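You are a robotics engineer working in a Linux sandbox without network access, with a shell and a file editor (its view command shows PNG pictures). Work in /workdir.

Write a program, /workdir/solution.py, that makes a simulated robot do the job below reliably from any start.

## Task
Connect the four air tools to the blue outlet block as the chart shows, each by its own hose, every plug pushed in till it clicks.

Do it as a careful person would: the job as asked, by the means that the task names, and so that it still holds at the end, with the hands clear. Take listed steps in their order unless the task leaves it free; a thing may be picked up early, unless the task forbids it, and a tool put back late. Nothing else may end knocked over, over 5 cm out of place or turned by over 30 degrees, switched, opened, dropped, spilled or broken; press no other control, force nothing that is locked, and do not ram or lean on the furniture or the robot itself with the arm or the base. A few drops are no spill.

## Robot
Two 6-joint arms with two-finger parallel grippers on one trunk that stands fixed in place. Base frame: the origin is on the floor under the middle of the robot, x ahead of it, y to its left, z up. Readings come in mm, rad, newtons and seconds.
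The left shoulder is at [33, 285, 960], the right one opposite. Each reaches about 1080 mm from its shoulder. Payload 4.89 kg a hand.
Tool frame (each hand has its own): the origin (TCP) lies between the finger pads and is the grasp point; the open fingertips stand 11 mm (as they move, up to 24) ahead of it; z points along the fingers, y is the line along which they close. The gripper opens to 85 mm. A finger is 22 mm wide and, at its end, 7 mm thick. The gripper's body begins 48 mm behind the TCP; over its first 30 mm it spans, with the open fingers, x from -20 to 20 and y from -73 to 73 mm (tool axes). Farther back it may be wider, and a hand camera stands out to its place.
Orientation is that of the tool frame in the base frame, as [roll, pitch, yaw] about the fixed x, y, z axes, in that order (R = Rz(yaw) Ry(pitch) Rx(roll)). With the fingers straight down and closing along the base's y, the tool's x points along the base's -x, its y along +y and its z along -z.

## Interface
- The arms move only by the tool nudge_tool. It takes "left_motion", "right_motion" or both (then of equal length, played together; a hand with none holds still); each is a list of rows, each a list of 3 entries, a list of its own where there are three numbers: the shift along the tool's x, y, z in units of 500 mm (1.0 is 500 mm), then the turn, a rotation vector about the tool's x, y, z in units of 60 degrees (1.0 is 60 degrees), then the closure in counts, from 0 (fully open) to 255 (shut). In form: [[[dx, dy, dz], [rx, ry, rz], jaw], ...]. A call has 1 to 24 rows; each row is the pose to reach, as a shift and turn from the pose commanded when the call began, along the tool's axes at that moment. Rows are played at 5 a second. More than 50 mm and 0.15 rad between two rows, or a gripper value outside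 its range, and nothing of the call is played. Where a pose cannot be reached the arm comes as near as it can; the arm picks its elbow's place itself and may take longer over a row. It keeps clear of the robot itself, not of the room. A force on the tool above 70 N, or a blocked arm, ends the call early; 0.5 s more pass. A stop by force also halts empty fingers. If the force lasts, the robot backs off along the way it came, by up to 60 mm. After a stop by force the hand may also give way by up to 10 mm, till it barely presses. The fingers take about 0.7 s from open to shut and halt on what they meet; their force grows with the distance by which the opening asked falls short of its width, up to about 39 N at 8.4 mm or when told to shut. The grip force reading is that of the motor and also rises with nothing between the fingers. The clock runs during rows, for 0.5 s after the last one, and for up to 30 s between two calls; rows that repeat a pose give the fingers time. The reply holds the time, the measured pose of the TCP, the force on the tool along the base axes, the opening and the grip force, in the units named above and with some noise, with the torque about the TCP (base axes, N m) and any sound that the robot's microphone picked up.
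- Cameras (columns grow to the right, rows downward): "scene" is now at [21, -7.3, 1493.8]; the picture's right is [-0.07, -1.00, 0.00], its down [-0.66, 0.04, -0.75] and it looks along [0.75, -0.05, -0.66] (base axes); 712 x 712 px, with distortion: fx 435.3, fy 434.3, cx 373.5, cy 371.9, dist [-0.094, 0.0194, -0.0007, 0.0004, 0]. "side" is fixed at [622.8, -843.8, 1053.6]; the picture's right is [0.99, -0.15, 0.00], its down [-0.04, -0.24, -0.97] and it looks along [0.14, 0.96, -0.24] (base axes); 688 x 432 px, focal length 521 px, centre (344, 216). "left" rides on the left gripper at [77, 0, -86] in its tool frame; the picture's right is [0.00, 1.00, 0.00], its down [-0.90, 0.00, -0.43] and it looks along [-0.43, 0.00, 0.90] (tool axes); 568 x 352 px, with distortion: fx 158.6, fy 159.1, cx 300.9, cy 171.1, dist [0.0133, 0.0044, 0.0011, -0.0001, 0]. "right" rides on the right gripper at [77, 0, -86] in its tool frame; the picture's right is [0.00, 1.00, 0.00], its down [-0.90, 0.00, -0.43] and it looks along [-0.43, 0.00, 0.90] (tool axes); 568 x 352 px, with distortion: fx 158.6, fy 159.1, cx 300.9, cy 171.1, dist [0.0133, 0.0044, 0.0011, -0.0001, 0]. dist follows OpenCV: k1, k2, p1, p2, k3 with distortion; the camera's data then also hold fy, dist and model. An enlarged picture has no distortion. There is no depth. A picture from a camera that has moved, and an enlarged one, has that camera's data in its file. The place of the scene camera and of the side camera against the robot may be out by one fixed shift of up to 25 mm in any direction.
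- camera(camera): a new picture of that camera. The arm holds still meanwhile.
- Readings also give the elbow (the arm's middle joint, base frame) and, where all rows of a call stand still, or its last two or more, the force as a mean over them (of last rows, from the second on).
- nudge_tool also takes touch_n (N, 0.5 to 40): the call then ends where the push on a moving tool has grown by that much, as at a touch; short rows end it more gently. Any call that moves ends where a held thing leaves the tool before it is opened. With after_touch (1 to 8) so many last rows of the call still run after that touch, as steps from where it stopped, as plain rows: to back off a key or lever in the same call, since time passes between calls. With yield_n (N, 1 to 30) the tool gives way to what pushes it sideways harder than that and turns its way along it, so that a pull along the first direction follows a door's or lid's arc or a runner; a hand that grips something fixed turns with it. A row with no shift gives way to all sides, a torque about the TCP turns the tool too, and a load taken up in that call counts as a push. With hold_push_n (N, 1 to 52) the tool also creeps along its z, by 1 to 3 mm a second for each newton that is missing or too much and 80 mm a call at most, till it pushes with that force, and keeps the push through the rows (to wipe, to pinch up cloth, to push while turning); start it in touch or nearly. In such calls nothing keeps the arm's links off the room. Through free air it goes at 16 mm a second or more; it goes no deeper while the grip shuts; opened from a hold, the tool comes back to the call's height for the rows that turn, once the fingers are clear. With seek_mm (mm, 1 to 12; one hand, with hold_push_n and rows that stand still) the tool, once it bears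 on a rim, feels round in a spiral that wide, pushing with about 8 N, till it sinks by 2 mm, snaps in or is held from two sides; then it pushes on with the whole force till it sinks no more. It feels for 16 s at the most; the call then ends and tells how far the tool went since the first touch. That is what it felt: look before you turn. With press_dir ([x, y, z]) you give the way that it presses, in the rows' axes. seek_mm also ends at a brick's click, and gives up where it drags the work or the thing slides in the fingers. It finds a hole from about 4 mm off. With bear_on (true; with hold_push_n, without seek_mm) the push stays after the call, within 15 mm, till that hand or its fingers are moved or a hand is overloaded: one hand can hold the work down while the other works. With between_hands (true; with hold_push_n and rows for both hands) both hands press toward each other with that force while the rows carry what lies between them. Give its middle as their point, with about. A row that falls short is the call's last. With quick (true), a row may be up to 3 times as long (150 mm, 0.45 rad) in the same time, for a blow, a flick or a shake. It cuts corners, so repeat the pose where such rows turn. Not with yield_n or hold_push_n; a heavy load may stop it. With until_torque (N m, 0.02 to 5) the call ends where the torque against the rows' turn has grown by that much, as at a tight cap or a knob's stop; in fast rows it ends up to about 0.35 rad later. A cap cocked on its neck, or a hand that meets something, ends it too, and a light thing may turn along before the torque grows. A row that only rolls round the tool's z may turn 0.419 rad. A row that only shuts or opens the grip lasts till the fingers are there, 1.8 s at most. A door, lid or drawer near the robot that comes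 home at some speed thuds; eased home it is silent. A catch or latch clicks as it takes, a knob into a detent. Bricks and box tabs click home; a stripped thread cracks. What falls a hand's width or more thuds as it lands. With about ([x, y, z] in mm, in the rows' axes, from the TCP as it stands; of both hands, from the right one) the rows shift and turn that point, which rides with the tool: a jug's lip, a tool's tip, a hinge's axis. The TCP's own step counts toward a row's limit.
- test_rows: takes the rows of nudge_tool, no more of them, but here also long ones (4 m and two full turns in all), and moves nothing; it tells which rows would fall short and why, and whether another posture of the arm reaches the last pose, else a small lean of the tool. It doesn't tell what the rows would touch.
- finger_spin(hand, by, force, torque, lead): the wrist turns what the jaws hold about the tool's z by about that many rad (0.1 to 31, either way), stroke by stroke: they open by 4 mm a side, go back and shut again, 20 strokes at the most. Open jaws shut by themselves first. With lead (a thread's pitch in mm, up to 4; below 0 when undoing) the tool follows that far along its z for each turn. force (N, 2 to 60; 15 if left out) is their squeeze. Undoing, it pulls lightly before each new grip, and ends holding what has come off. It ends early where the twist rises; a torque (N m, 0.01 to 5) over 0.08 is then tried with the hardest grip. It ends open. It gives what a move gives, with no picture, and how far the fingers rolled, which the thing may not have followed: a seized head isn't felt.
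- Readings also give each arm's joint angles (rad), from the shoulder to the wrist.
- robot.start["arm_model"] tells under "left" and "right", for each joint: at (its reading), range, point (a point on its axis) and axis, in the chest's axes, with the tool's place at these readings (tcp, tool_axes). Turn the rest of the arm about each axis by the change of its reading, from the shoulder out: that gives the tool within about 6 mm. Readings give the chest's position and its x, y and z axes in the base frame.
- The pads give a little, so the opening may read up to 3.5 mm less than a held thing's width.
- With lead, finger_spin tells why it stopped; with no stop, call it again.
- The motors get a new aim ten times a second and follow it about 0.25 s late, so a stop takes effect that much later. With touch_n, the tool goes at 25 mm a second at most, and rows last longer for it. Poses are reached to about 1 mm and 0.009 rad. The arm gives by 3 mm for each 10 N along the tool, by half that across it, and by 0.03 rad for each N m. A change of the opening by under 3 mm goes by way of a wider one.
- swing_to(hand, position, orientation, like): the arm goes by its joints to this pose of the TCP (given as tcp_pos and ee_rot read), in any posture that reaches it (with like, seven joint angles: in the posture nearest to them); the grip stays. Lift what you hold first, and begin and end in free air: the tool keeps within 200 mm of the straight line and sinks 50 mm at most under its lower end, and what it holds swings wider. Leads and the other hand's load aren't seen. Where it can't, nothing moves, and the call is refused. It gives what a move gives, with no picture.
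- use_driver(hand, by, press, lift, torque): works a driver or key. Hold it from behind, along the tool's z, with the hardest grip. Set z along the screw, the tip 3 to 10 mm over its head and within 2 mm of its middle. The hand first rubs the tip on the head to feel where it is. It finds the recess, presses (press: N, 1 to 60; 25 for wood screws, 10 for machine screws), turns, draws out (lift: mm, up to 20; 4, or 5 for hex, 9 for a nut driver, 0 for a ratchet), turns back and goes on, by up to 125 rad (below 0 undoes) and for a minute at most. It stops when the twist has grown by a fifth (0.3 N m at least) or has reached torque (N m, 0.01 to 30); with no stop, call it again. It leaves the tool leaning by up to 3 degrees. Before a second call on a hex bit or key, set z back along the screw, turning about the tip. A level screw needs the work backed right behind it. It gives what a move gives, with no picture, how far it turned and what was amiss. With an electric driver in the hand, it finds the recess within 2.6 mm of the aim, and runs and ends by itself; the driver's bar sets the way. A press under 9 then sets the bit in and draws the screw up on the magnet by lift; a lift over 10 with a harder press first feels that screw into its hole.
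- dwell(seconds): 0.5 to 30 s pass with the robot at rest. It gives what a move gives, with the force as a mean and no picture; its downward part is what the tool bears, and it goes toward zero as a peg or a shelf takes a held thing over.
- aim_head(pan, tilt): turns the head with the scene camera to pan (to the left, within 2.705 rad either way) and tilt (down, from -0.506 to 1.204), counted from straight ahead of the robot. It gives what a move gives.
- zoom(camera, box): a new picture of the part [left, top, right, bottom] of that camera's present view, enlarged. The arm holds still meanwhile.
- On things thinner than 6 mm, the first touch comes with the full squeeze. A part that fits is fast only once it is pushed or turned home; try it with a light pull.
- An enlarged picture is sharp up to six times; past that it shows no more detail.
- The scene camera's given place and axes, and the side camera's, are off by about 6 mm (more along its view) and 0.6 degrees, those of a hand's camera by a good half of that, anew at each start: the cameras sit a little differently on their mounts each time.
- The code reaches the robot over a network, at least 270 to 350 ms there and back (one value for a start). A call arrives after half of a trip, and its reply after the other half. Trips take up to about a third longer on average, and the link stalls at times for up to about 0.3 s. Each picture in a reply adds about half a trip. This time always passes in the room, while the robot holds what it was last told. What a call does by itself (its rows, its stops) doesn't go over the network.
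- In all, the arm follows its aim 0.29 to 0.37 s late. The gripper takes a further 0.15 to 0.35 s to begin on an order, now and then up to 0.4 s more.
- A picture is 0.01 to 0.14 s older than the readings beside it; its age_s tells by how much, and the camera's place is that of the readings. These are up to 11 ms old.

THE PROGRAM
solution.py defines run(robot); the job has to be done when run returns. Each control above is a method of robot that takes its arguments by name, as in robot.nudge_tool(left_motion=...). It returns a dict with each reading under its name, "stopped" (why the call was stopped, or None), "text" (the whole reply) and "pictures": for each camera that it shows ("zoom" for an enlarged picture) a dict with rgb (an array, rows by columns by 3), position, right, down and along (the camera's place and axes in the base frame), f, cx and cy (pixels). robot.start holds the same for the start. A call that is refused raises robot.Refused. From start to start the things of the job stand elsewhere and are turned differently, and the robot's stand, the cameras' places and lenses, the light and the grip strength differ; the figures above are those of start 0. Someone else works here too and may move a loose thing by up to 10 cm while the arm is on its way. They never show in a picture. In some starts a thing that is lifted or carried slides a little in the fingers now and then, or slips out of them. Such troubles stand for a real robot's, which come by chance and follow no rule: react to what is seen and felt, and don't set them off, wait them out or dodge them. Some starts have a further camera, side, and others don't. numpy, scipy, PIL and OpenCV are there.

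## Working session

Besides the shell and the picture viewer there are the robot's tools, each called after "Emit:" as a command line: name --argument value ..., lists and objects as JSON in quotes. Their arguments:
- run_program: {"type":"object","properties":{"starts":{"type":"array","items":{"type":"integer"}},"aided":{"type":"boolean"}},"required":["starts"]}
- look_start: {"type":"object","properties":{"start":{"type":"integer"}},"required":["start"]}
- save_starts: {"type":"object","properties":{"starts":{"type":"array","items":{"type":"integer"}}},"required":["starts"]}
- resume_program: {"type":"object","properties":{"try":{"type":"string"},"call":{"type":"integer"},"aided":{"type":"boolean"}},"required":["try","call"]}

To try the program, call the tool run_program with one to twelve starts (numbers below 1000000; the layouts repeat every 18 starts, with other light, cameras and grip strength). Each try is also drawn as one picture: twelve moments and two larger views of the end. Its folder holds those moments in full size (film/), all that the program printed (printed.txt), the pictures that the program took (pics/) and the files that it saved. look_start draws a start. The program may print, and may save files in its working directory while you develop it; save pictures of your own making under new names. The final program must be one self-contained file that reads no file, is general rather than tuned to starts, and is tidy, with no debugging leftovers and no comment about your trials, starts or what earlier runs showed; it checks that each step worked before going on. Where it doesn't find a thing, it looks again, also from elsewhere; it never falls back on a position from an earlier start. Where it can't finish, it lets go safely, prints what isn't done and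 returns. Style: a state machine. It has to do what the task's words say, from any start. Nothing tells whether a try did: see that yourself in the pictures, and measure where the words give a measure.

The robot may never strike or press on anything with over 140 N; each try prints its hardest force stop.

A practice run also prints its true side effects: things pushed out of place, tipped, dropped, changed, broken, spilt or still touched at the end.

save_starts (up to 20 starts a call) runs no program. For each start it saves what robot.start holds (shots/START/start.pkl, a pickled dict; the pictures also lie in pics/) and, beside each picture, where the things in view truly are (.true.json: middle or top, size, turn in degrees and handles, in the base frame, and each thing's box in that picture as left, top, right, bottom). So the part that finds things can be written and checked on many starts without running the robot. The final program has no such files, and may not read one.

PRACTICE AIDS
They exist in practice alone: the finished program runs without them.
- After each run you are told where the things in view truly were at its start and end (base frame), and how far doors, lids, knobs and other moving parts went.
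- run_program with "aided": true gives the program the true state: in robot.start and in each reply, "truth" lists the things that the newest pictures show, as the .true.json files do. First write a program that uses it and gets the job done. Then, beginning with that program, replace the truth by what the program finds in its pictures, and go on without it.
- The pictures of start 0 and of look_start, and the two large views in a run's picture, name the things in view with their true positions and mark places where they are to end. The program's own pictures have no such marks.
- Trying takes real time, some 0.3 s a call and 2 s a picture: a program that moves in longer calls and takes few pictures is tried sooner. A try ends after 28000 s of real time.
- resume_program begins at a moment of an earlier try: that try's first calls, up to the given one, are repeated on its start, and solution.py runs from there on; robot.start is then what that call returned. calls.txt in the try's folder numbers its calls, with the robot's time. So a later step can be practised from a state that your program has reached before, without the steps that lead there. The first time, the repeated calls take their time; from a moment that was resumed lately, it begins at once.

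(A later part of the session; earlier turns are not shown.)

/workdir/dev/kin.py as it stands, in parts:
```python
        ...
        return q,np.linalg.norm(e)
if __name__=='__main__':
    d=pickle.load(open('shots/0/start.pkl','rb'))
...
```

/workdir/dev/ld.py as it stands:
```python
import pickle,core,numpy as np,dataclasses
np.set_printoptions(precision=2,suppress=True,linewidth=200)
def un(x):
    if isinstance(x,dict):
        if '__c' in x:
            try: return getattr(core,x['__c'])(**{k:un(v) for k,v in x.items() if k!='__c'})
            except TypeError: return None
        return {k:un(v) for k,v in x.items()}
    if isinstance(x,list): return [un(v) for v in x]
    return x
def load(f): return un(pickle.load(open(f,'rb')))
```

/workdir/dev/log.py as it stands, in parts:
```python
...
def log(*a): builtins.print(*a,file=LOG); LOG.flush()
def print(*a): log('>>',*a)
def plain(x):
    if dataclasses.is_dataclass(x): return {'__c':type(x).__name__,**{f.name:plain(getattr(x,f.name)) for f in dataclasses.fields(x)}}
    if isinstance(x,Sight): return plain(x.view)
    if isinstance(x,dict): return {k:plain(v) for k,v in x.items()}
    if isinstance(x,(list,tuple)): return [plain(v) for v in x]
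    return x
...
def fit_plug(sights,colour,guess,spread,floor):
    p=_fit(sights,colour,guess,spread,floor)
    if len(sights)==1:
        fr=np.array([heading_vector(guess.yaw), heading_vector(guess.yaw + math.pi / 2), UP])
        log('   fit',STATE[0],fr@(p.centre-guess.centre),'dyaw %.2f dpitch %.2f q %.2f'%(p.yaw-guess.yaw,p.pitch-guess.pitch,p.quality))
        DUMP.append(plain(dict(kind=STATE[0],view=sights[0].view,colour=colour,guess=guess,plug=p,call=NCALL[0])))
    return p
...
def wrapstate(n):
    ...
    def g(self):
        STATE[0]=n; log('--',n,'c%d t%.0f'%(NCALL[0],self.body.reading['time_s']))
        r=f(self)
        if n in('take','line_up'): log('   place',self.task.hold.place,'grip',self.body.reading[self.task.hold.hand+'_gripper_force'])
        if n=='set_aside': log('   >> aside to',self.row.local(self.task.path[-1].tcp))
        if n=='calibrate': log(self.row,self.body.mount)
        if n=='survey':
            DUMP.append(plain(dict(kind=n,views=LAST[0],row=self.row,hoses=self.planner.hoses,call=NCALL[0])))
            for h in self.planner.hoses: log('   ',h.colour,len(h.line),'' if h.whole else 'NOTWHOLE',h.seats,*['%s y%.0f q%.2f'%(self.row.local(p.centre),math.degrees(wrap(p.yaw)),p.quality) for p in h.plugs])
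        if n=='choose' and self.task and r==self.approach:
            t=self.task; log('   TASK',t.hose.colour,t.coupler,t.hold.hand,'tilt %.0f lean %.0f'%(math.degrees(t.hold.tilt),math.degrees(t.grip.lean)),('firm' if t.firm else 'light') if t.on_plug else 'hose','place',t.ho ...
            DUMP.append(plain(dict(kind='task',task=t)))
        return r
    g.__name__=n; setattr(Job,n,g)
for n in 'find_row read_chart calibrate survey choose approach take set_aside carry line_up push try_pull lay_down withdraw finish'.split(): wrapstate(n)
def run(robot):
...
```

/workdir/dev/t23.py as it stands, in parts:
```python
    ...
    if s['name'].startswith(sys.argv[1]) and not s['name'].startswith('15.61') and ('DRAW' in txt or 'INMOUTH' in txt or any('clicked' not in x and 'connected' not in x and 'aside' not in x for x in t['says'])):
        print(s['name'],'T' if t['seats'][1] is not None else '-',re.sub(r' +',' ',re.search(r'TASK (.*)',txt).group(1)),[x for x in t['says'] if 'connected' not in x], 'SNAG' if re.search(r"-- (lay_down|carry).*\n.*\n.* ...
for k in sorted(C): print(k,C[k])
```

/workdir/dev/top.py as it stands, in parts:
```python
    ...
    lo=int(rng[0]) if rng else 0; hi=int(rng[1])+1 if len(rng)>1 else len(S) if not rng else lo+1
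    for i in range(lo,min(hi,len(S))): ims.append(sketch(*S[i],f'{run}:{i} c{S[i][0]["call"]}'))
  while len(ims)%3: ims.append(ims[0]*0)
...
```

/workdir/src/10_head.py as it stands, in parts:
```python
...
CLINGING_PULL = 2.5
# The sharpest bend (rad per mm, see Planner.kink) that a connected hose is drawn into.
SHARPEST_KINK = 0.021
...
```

Emit:
run_program --starts '[72,73,74,75,76,78,80,82,83,84,85,86]'

```text
start 72: the program ran to its end; ended at 855 s after 395 calls; force stops 0; side effects: none; picture: runs/017_start72/film.png
truly, at the start (base frame, mm): yellow air hose middle [849.0, -77.0, 743.0]; yellow plug middle [812.0, 159.0, 747.0], turned 72.0 degrees; yellow plug middle [865.0, -316.0, 747.0], turned 56.0 degrees; blue air hose middle [711.0, -135.0, 743.0]; blue plug middle [696.0, 105.0, 747.0], turned 33.0 degrees; blue plug middle [727.0, -374.0, 747.0], turned 107.0 degrees; red air hose middle [861.0, 81.0, 743.0]; red plug middle [834.0, 320.0, 747.0], turned 107.0 degrees; red plug middle [889.0, -157.0, 747.0], turned 114.0 degrees; green air hose middle [788.0, -8.0, 743.0]; green plug middle [729.0, 224.0, 747.0], turned 159.0 degrees; green plug middle [848.0, -241.0, 747.0], turned 143.0 degrees
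truly, at the end (base frame, mm): yellow air hose middle [783.0, -16.0, 763.0]; yellow plug middle [871.0, 120.0, 785.0], turned -90.0 degrees; yellow plug middle [870.0, -115.0, 785.0], turned 91.0 degrees; blue air hose middle [786.0, -138.0, 760.0]; blue plug middle [871.0, -65.0, 785.0], turned 73.0 degrees; blue plug middle [870.0, -265.0, 784.0], turned 141.0 degrees; red air hose middle [760.0, 88.0, 759.0]; red plug middle [871.0, 185.0, 785.0], turned 75.0 degrees; red plug middle [870.0, -15.0, 786.0], turned -83.0 degrees; green air hose middle [758.0, -93.0, 764.0]; green plug middle [870.0, 34.0, 785.0], turned -50.0 degrees; green plug middle [871.0, -200.0, 785.0], turned -76.0 degrees
clicked 8 tasks 17 extra {3: 2, 1: 7} real 1253

start 73: the program ran to its end; ended at 1073 s after 529 calls; force stops 0; side effects: none; picture: runs/017_start73/film.png
truly, at the start (base frame, mm): yellow air hose middle [685.0, 102.0, 743.0]; yellow plug middle [680.0, 342.0, 747.0], turned 29.0 degrees; yellow plug middle [690.0, -137.0, 747.0], turned 58.0 degrees; blue air hose middle [608.0, -71.0, 743.0]; blue plug middle [595.0, 168.0, 747.0], turned 53.0 degrees; blue plug middle [622.0, -311.0, 747.0], turned 86.0 degrees; red air hose middle [779.0, 134.0, 743.0]; red plug middle [803.0, 372.0, 747.0], turned 112.0 degrees; red plug middle [755.0, -105.0, 747.0], turned 119.0 degrees; green air hose middle [635.0, 149.0, 743.0]; green plug middle [642.0, 389.0, 747.0], turned 129.0 degrees; green plug middle [628.0, -90.0, 747.0], turned 126.0 degrees; scrap tray middle [788.0, -500.0, 755.0], turned -90.0 degrees
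truly, at the end (base frame, mm): yellow air hose middle [715.0, 88.0, 766.0]; yellow plug middle [770.0, 170.0, 786.0], turned -95.0 degrees; yellow plug middle [770.0, -64.0, 784.0], turned 105.0 degrees; blue air hose middle [682.0, -70.0, 768.0]; blue plug middle [770.0, -15.0, 785.0], turned 47.0 degrees; blue plug middle [769.0, -214.0, 785.0], turned -102.0 degrees; red air hose middle [679.0, 150.0, 759.0]; red plug middle [771.0, 235.0, 785.0], turned -90.0 degrees; red plug middle [770.0, 34.0, 786.0], turned 88.0 degrees; green air hose middle [660.0, -56.0, 763.0]; green plug middle [770.0, 84.0, 786.0], turned -134.0 degrees; green plug middle [770.0, -150.0, 784.0], turned -123.0 degrees; clamp flange middle [748.0, -700.0, 861.0], turned -90.0 degrees; clogged brush middle [748.0, -700.0, 844.0], turned -90.0 degrees; scrap tray middle [788.0, -500.0, 755.0], turned -90.0 degrees
clicked 8 tasks 21 extra {1: 12, 6: 1} real 1577

start 74: the program ran to its end; ended at 1236 s after 624 calls; force stops 0; side effects: none; picture: runs/017_start74/film.png
truly, at the start (base frame, mm): yellow air hose middle [806.0, 91.0, 748.0]; yellow plug middle [786.0, 330.0, 747.0], turned -175.0 degrees; yellow plug middle [856.0, -142.0, 747.0], turned 16.0 degrees; blue air hose middle [764.0, 129.0, 743.0]; blue plug middle [842.0, 354.0, 747.0], turned -61.0 degrees; blue plug middle [711.0, -104.0, 747.0], turned -45.0 degrees; red air hose middle [845.0, 67.0, 747.0]; red plug middle [888.0, 303.0, 747.0], turned 169.0 degrees; red plug middle [810.0, -171.0, 747.0], turned -11.0 degrees; green air hose middle [708.0, -50.0, 743.0]; green plug middle [733.0, 188.0, 747.0], turned 139.0 degrees; green plug middle [683.0, -289.0, 747.0], turned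 129.0 degrees
truly, at the end (base frame, mm): yellow air hose middle [762.0, 36.0, 769.0]; yellow plug middle [871.0, 170.0, 785.0], turned 89.0 degrees; yellow plug middle [871.0, -65.0, 786.0], turned 87.0 degrees; blue air hose middle [690.0, -77.0, 712.0]; blue plug middle [871.0, -15.0, 784.0], turned 87.0 degrees; blue plug middle [620.0, -106.0, 524.0], turned -160.0 degrees; red air hose middle [755.0, 134.0, 761.0]; red plug middle [871.0, 235.0, 785.0], turned 88.0 degrees; red plug middle [871.0, 35.0, 784.0], turned -128.0 degrees; green air hose middle [709.0, -112.0, 745.0]; green plug middle [606.0, -133.0, 587.0], turned -130.0 degrees; green plug middle [870.0, -149.0, 785.0], turned 88.0 degrees; clamp flange middle [848.0, -700.0, 861.0], turned -90.0 degrees
clicked 6 tasks 26 extra {3: 1, 6: 1, 4: 1, 2: 9, 7: 3, 5: 3} real 1761

start 75: the program ran to its end; ended at 1246 s after 576 calls; force stops 0; side effects: none; picture: runs/017_start75/film.png
truly, at the start (base frame, mm): yellow air hose middle [748.0, -201.0, 744.0]; yellow plug middle [687.0, 30.0, 747.0], turned -164.0 degrees; yellow plug middle [801.0, -435.0, 747.0], turned 16.0 degrees; blue air hose middle [601.0, -171.0, 743.0]; blue plug middle [596.0, 69.0, 747.0], turned 31.0 degrees; blue plug middle [607.0, -411.0, 747.0], turned 105.0 degrees; red air hose middle [781.0, 72.0, 748.0]; red plug middle [846.0, 302.0, 747.0], turned 160.0 degrees; red plug middle [718.0, -158.0, 748.0], turned -26.0 degrees; green air hose middle [735.0, -133.0, 743.0]; green plug middle [745.0, 104.0, 747.0], turned 171.0 degrees; green plug middle [697.0, -369.0, 747.0], turned -176.0 degrees
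truly, at the end (base frame, mm): yellow air hose middle [695.0, -75.0, 764.0]; yellow plug middle [771.0, 70.0, 785.0], turned -91.0 degrees; yellow plug middle [770.0, -165.0, 785.0], turned 89.0 degrees; blue air hose middle [671.0, -176.0, 764.0]; blue plug middle [770.0, -115.0, 784.0], turned -13.0 degrees; blue plug middle [770.0, -314.0, 785.0], turned 125.0 degrees; red air hose middle [732.0, 247.0, 777.0]; red plug middle [769.0, 136.0, 785.0], turned 87.0 degrees; red plug middle [582.0, 256.0, 747.0], turned -66.0 degrees; green air hose middle [668.0, -154.0, 760.0]; green plug middle [770.0, -15.0, 784.0], turned 87.0 degrees; green plug middle [770.0, -250.0, 784.0], turned -144.0 degrees; scrap tray middle [788.0, -600.0, 755.0], turned -90.0 degrees; clamp flange middle [748.0, -800.0, 861.0], turned -90.0 degrees; clogged brush middle [748.0, -800.0, 844.0], turned -90.0 degrees
clicked 7 tasks 26 extra {4: 1, 2: 1, 1: 4, 3: 12} real 1728

start 76: the program ran to its end; ended at 1357 s after 657 calls; force stops 0; side effects: none; picture: runs/017_start76/film.png
truly, at the start (base frame, mm): yellow air hose middle [667.0, -78.0, 745.0]; yellow plug middle [643.0, 159.0, 748.0], turned -75.0 degrees; yellow plug middle [653.0, -316.0, 747.0], turned 169.0 degrees; blue air hose middle [636.0, 5.0, 743.0]; blue plug middle [682.0, 241.0, 747.0], turned 69.0 degrees; blue plug middle [599.0, -232.0, 747.0], turned 89.0 degrees; red air hose middle [752.0, 25.0, 743.0]; red plug middle [784.0, 263.0, 747.0], turned 77.0 degrees; red plug middle [735.0, -214.0, 747.0], turned 115.0 degrees; green air hose middle [689.0, -49.0, 744.0]; green plug middle [604.0, 172.0, 747.0], turned -68.0 degrees; green plug middle [722.0, -283.0, 747.0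], turned -8.0 degrees
truly, at the end (base frame, mm): yellow air hose middle [667.0, -16.0, 766.0]; yellow plug middle [770.0, 119.0, 785.0], turned -93.0 degrees; yellow plug middle [770.0, -116.0, 784.0], turned -126.0 degrees; blue air hose middle [665.0, -130.0, 762.0]; blue plug middle [771.0, -65.0, 785.0], turned 74.0 degrees; blue plug middle [770.0, -265.0, 785.0], turned 178.0 degrees; red air hose middle [675.0, 41.0, 760.0]; red plug middle [771.0, 184.0, 785.0], turned -53.0 degrees; red plug middle [770.0, -16.0, 785.0], turned 93.0 degrees; green air hose middle [724.0, -106.0, 777.0]; green plug middle [771.0, 35.0, 785.0], turned -69.0 degrees; green plug middle [645.0, -252.0, 747.0], turned -15.0 degrees; clamp flange middle [748.0, -750.0, 861.0], turned -90.0 degrees; scrap tray middle [788.0, -550.0, 755.0], turned -90.0 degrees; clogged brush middle [748.0, -750.0, 844.0], turned -90.0 degrees
clicked 7 tasks 26 extra {2: 2, 5: 1, 6: 14, 4: 1} real 1942

start 78: the program ran to its end; ended at 643 s after 316 calls; force stops 0; side effects: none; picture: runs/017_start78/film.png
truly, at the start (base frame, mm): yellow air hose middle [820.0, -155.0, 743.0]; yellow plug middle [809.0, 84.0, 747.0], turned 31.0 degrees; yellow plug middle [830.0, -395.0, 747.0], turned 59.0 degrees; blue air hose middle [664.0, -121.0, 743.0]; blue plug middle [653.0, 118.0, 747.0], turned 32.0 degrees; blue plug middle [676.0, -361.0, 747.0], turned 106.0 degrees; red air hose middle [750.0, 47.0, 743.0]; red plug middle [750.0, 287.0, 747.0], turned 118.0 degrees; red plug middle [752.0, -193.0, 747.0], turned 125.0 degrees; green air hose middle [694.0, 33.0, 743.0]; green plug middle [705.0, 273.0, 747.0], turned 143.0 degrees; green plug middle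 [683.0, -206.0, 747.0], turned 133.0 degrees
truly, at the end (base frame, mm): yellow air hose middle [709.0, 4.0, 760.0]; yellow plug middle [821.0, 120.0, 784.0], turned 87.0 degrees; yellow plug middle [821.0, -115.0, 785.0], turned 179.0 degrees; blue air hose middle [717.0, -200.0, 767.0]; blue plug middle [821.0, -65.0, 785.0], turned 51.0 degrees; blue plug middle [820.0, -266.0, 785.0], turned 79.0 degrees; red air hose middle [704.0, 86.0, 762.0]; red plug middle [821.0, 185.0, 785.0], turned -69.0 degrees; red plug middle [821.0, -15.0, 785.0], turned 117.0 degrees; green air hose middle [708.0, -84.0, 762.0]; green plug middle [821.0, 35.0, 785.0], turned -44.0 degrees; green plug middle [821.0, -200.0, 784.0], turned -162.0 degrees; clamp flange middle [798.0, -750.0, 861.0], turned -90.0 degrees
clicked 8 tasks 12 extra {4: 4} real 920

start 80: the program ran to its end; ended at 1191 s after 580 calls; force stops 0; side effects: none; picture: runs/017_start80/film.png
truly, at the start (base frame, mm): yellow air hose middle [760.0, 2.0, 744.0]; yellow plug middle [738.0, 240.0, 747.0], turned 174.0 degrees; yellow plug middle [782.0, -236.0, 747.0], turned -4.0 degrees; blue air hose middle [722.0, 163.0, 743.0]; blue plug middle [728.0, 402.0, 747.0], turned -13.0 degrees; blue plug middle [752.0, -70.0, 748.0], turned -68.0 degrees; red air hose middle [758.0, 43.0, 743.0]; red plug middle [776.0, 281.0, 747.0], turned -154.0 degrees; red plug middle [737.0, -195.0, 747.0], turned 175.0 degrees; green air hose middle [627.0, 87.0, 743.0]; green plug middle [613.0, 327.0, 747.0], turned 149.0 degrees; green plug middle [641.0, -152.0, 747.0], turned 139.0 degrees; scrap tray middle [788.0, -450.0, 755.0], turned -90.0 degrees
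truly, at the end (base frame, mm): yellow air hose middle [731.0, 102.0, 770.0]; yellow plug middle [770.0, 219.0, 786.0], turned 96.0 degrees; yellow plug middle [771.0, -15.0, 785.0], turned -97.0 degrees; blue air hose middle [705.0, -1.0, 774.0]; blue plug middle [770.0, 35.0, 784.0], turned -45.0 degrees; blue plug middle [770.0, -164.0, 786.0], turned -47.0 degrees; red air hose middle [727.0, 189.0, 760.0]; red plug middle [771.0, 285.0, 784.0], turned -61.0 degrees; red plug middle [769.0, 86.0, 785.0], turned 85.0 degrees; green air hose middle [658.0, 16.0, 765.0]; green plug middle [770.0, 135.0, 785.0], turned -141.0 degrees; green plug middle [771.0, -100.0, 784.0], turned 151.0 degrees; clamp flange middle [748.0, -650.0, 861.0], turned -90.0 degrees; clogged brush middle [748.0, -650.0, 844.0], turned -90.0 degrees; scrap tray middle [788.0, -450.0, 755.0], turned -90.0 degrees
clicked 8 tasks 24 extra {5: 3, 2: 1, 1: 4, 7: 1, 0: 7} real 1809

start 82: the program ran to its end; ended at 1225 s after 580 calls; force stops 0; side effects: none; picture: runs/017_start82/film.png
truly, at the start (base frame, mm): yellow air hose middle [749.0, -79.0, 744.0]; yellow plug middle [698.0, 152.0, 747.0], turned -71.0 degrees; yellow plug middle [804.0, -310.0, 747.0], turned -11.0 degrees; blue air hose middle [755.0, 24.0, 744.0]; blue plug middle [719.0, 259.0, 747.0], turned 177.0 degrees; blue plug middle [813.0, -207.0, 747.0], turned 12.0 degrees; red air hose middle [736.0, -92.0, 748.0]; red plug middle [761.0, 147.0, 747.0], turned -9.0 degrees; red plug middle [706.0, -330.0, 747.0], turned 174.0 degrees; green air hose middle [730.0, 54.0, 743.0]; green plug middle [777.0, 288.0, 747.0], turned -139.0 degrees; green plug middle [688.0, -181.0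, 747.0], turned 157.0 degrees
truly, at the end (base frame, mm): yellow air hose middle [749.0, 17.0, 777.0]; yellow plug middle [820.0, 120.0, 786.0], turned 95.0 degrees; yellow plug middle [820.0, -114.0, 785.0], turned 89.0 degrees; blue air hose middle [721.0, -133.0, 764.0]; blue plug middle [821.0, -65.0, 784.0], turned -48.0 degrees; blue plug middle [821.0, -265.0, 785.0], turned -83.0 degrees; red air hose middle [716.0, 51.0, 767.0]; red plug middle [821.0, 184.0, 784.0], turned -88.0 degrees; red plug middle [820.0, -16.0, 785.0], turned -87.0 degrees; green air hose middle [716.0, -94.0, 763.0]; green plug middle [821.0, 35.0, 785.0], turned 77.0 degrees; green plug middle [821.0, -200.0, 785.0], turned -119.0 degrees; clamp flange middle [798.0, -750.0, 861.0], turned -90.0 degrees; clogged brush middle [798.0, -750.0, 844.0], turned -90.0 degrees; scrap tray middle [838.0, -550.0, 755.0], turned -90.0 degrees
clicked 8 tasks 24 extra {3: 1, 2: 1, 7: 1, 1: 10, 6: 3} real 1760

start 83: the program ran to its end; ended at 908 s after 464 calls; force stops 1, the hardest at 70 N; side effects: none; picture: runs/017_start83/film.png
truly, at the start (base frame, mm): yellow air hose middle [702.0, 192.0, 743.0]; yellow plug middle [717.0, 431.0, 747.0], turned 64.0 degrees; yellow plug middle [703.0, -47.0, 747.0], turned 115.0 degrees; blue air hose middle [667.0, -4.0, 743.0]; blue plug middle [661.0, 235.0, 747.0], turned 35.0 degrees; blue plug middle [673.0, -244.0, 747.0], turned 102.0 degrees; red air hose middle [719.0, 82.0, 744.0]; red plug middle [660.0, 312.0, 747.0], turned -65.0 degrees; red plug middle [744.0, -155.0, 747.0], turned 10.0 degrees; green air hose middle [615.0, 142.0, 743.0]; green plug middle [604.0, 382.0, 747.0], turned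 149.0 degrees; green plug middle [627.0, -97.0, 747.0], turned 139.0 degrees
truly, at the end (base frame, mm): yellow air hose middle [659.0, 157.0, 759.0]; yellow plug middle [770.0, 270.0, 784.0], turned -39.0 degrees; yellow plug middle [771.0, 35.0, 784.0], turned -125.0 degrees; blue air hose middle [655.0, -12.0, 762.0]; blue plug middle [771.0, 86.0, 785.0], turned -117.0 degrees; blue plug middle [771.0, -115.0, 784.0], turned -120.0 degrees; red air hose middle [732.0, 242.0, 769.0]; red plug middle [771.0, 335.0, 785.0], turned 89.0 degrees; red plug middle [771.0, 135.0, 785.0], turned 92.0 degrees; green air hose middle [658.0, 65.0, 762.0]; green plug middle [771.0, 185.0, 785.0], turned -80.0 degrees; green plug middle [771.0, -50.0, 785.0], turned 143.0 degrees; clamp flange middle [748.0, -600.0, 861.0], turned -90.0 degrees; clogged brush middle [748.0, -600.0, 844.0], turned -90.0 degrees; scrap tray middle [788.0, -400.0, 755.0], turned -90.0 degrees
clicked 8 tasks 19 extra {2: 1, 3: 1, 0: 7, 4: 1, 5: 1} real 1258

start 84: the program ran to its end; ended at 912 s after 470 calls; force stops 0; side effects: al green plug a on the floor; al green plug b on the floor; picture: runs/017_start84/film.png
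truly, at the start (base frame, mm): yellow air hose middle [773.0, -6.0, 746.0]; yellow plug middle [743.0, 232.0, 747.0], turned 2.0 degrees; yellow plug middle [804.0, -244.0, 747.0], turned -174.0 degrees; blue air hose middle [661.0, 7.0, 747.0]; blue plug middle [636.0, 245.0, 747.0], turned 4.0 degrees; blue plug middle [696.0, -230.0, 747.0], turned -166.0 degrees; red air hose middle [791.0, 75.0, 743.0]; red plug middle [834.0, 310.0, 747.0], turned -59.0 degrees; red plug middle [744.0, -159.0, 747.0], turned -167.0 degrees; green air hose middle [676.0, -13.0, 743.0]; green plug middle [691.0, 226.0, 747.0], turned -176.0 degrees; green plug middle [653.0, -251.0, 747.0], turned 165.0 degrees
truly, at the end (base frame, mm): yellow air hose middle [721.0, 73.0, 762.0]; yellow plug middle [821.0, 220.0, 784.0], turned -89.0 degrees; yellow plug middle [821.0, -15.0, 785.0], turned -90.0 degrees; blue air hose middle [725.0, -20.0, 764.0]; blue plug middle [821.0, 35.0, 785.0], turned -91.0 degrees; blue plug middle [821.0, -165.0, 785.0], turned -91.0 degrees; red air hose middle [705.0, 184.0, 761.0]; red plug middle [821.0, 285.0, 784.0], turned 87.0 degrees; red plug middle [821.0, 85.0, 784.0], turned -147.0 degrees; green air hose middle [566.0, 406.0, 9.0]; green plug middle [748.0, 296.0, 8.0], turned 35.0 degrees; green plug middle [372.0, 523.0, 7.0], turned -109.0 degrees; clamp flange middle [798.0, -650.0, 861.0], turned -90.0 degrees; clogged brush middle [798.0, -650.0, 844.0], turned -90.0 degrees; scrap tray middle [838.0, -450.0, 755.0], turned -90.0 degrees
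clicked 6 tasks 16 extra {4: 1, 2: 1, 5: 1, 6: 4, 0: 1} real 1228

start 85: the program ran to its end; ended at 760 s after 375 calls; force stops 0; side effects: none; picture: runs/017_start85/film.png
truly, at the start (base frame, mm): yellow air hose middle [810.0, -67.0, 743.0]; yellow plug middle [809.0, 173.0, 747.0], turned 28.0 degrees; yellow plug middle [810.0, -307.0, 747.0], turned 57.0 degrees; blue air hose middle [652.0, -56.0, 743.0]; blue plug middle [643.0, 183.0, 747.0], turned 32.0 degrees; blue plug middle [661.0, -296.0, 747.0], turned 106.0 degrees; red air hose middle [778.0, 88.0, 743.0]; red plug middle [764.0, 327.0, 747.0], turned 122.0 degrees; red plug middle [793.0, -151.0, 747.0], turned 128.0 degrees; green air hose middle [697.0, -63.0, 743.0]; green plug middle [690.0, 177.0, 747.0], turned 147.0 degrees; green plug middle [703.0, -302.0, 747.0], turned 137.0 degrees
truly, at the end (base frame, mm): yellow air hose middle [708.0, 55.0, 759.0]; yellow plug middle [820.0, 169.0, 784.0], turned -81.0 degrees; yellow plug middle [821.0, -65.0, 785.0], turned 113.0 degrees; blue air hose middle [722.0, -79.0, 763.0]; blue plug middle [820.0, -14.0, 785.0], turned 61.0 degrees; blue plug middle [820.0, -215.0, 784.0], turned -130.0 degrees; red air hose middle [777.0, 113.0, 770.0]; red plug middle [821.0, 235.0, 784.0], turned 24.0 degrees; red plug middle [821.0, 34.0, 785.0], turned 93.0 degrees; green air hose middle [708.0, -35.0, 762.0]; green plug middle [821.0, 85.0, 785.0], turned 94.0 degrees; green plug middle [821.0, -150.0, 784.0], turned -152.0 degrees; clamp flange middle [798.0, -700.0, 861.0], turned -90.0 degrees; clogged brush middle [798.0, -700.0, 844.0], turned -90.0 degrees; scrap tray middle [838.0, -500.0, 755.0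], turned -90.0 degrees
clicked 8 tasks 15 extra {0: 5, 1: 2} real 1104

start 86: the program ran to its end; ended at 1079 s after 549 calls; force stops 0; side effects: none; picture: runs/017_start86/film.png
truly, at the start (base frame, mm): yellow air hose middle [808.0, -35.0, 743.0]; yellow plug middle [775.0, 202.0, 747.0], turned 36.0 degrees; yellow plug middle [842.0, -273.0, 747.0], turned 65.0 degrees; blue air hose middle [747.0, 39.0, 743.0]; blue plug middle [755.0, 279.0, 747.0], turned 28.0 degrees; blue plug middle [740.0, -201.0, 747.0], turned 102.0 degrees; red air hose middle [854.0, 56.0, 743.0]; red plug middle [869.0, 295.0, 747.0], turned 115.0 degrees; red plug middle [839.0, -184.0, 747.0], turned 121.0 degrees; green air hose middle [709.0, 40.0, 743.0]; green plug middle [722.0, 280.0, 747.0], turned 143.0 degrees; green plug middle [697.0, -199.0, 747.0], turned 133.0 degrees; scrap tray middle [888.0, -400.0, 755.0], turned -90.0 degrees
truly, at the end (base frame, mm): yellow air hose middle [823.0, 144.0, 781.0]; yellow plug middle [871.0, 269.0, 785.0], turned -77.0 degrees; yellow plug middle [871.0, 35.0, 785.0], turned 87.0 degrees; blue air hose middle [785.0, 25.0, 769.0]; blue plug middle [871.0, 85.0, 784.0], turned -7.0 degrees; blue plug middle [871.0, -115.0, 785.0], turned -97.0 degrees; red air hose middle [764.0, 212.0, 760.0]; red plug middle [871.0, 335.0, 785.0], turned -89.0 degrees; red plug middle [870.0, 134.0, 785.0], turned 49.0 degrees; green air hose middle [758.0, 65.0, 762.0]; green plug middle [871.0, 185.0, 785.0], turned -27.0 degrees; green plug middle [871.0, -50.0, 785.0], turned 130.0 degrees; clamp flange middle [848.0, -600.0, 861.0], turned -90.0 degrees; clogged brush middle [848.0, -600.0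, 844.0], turned -90.0 degrees
clicked 8 tasks 22 extra {1: 1, 3: 1, 5: 11, 7: 1} real 1613
```

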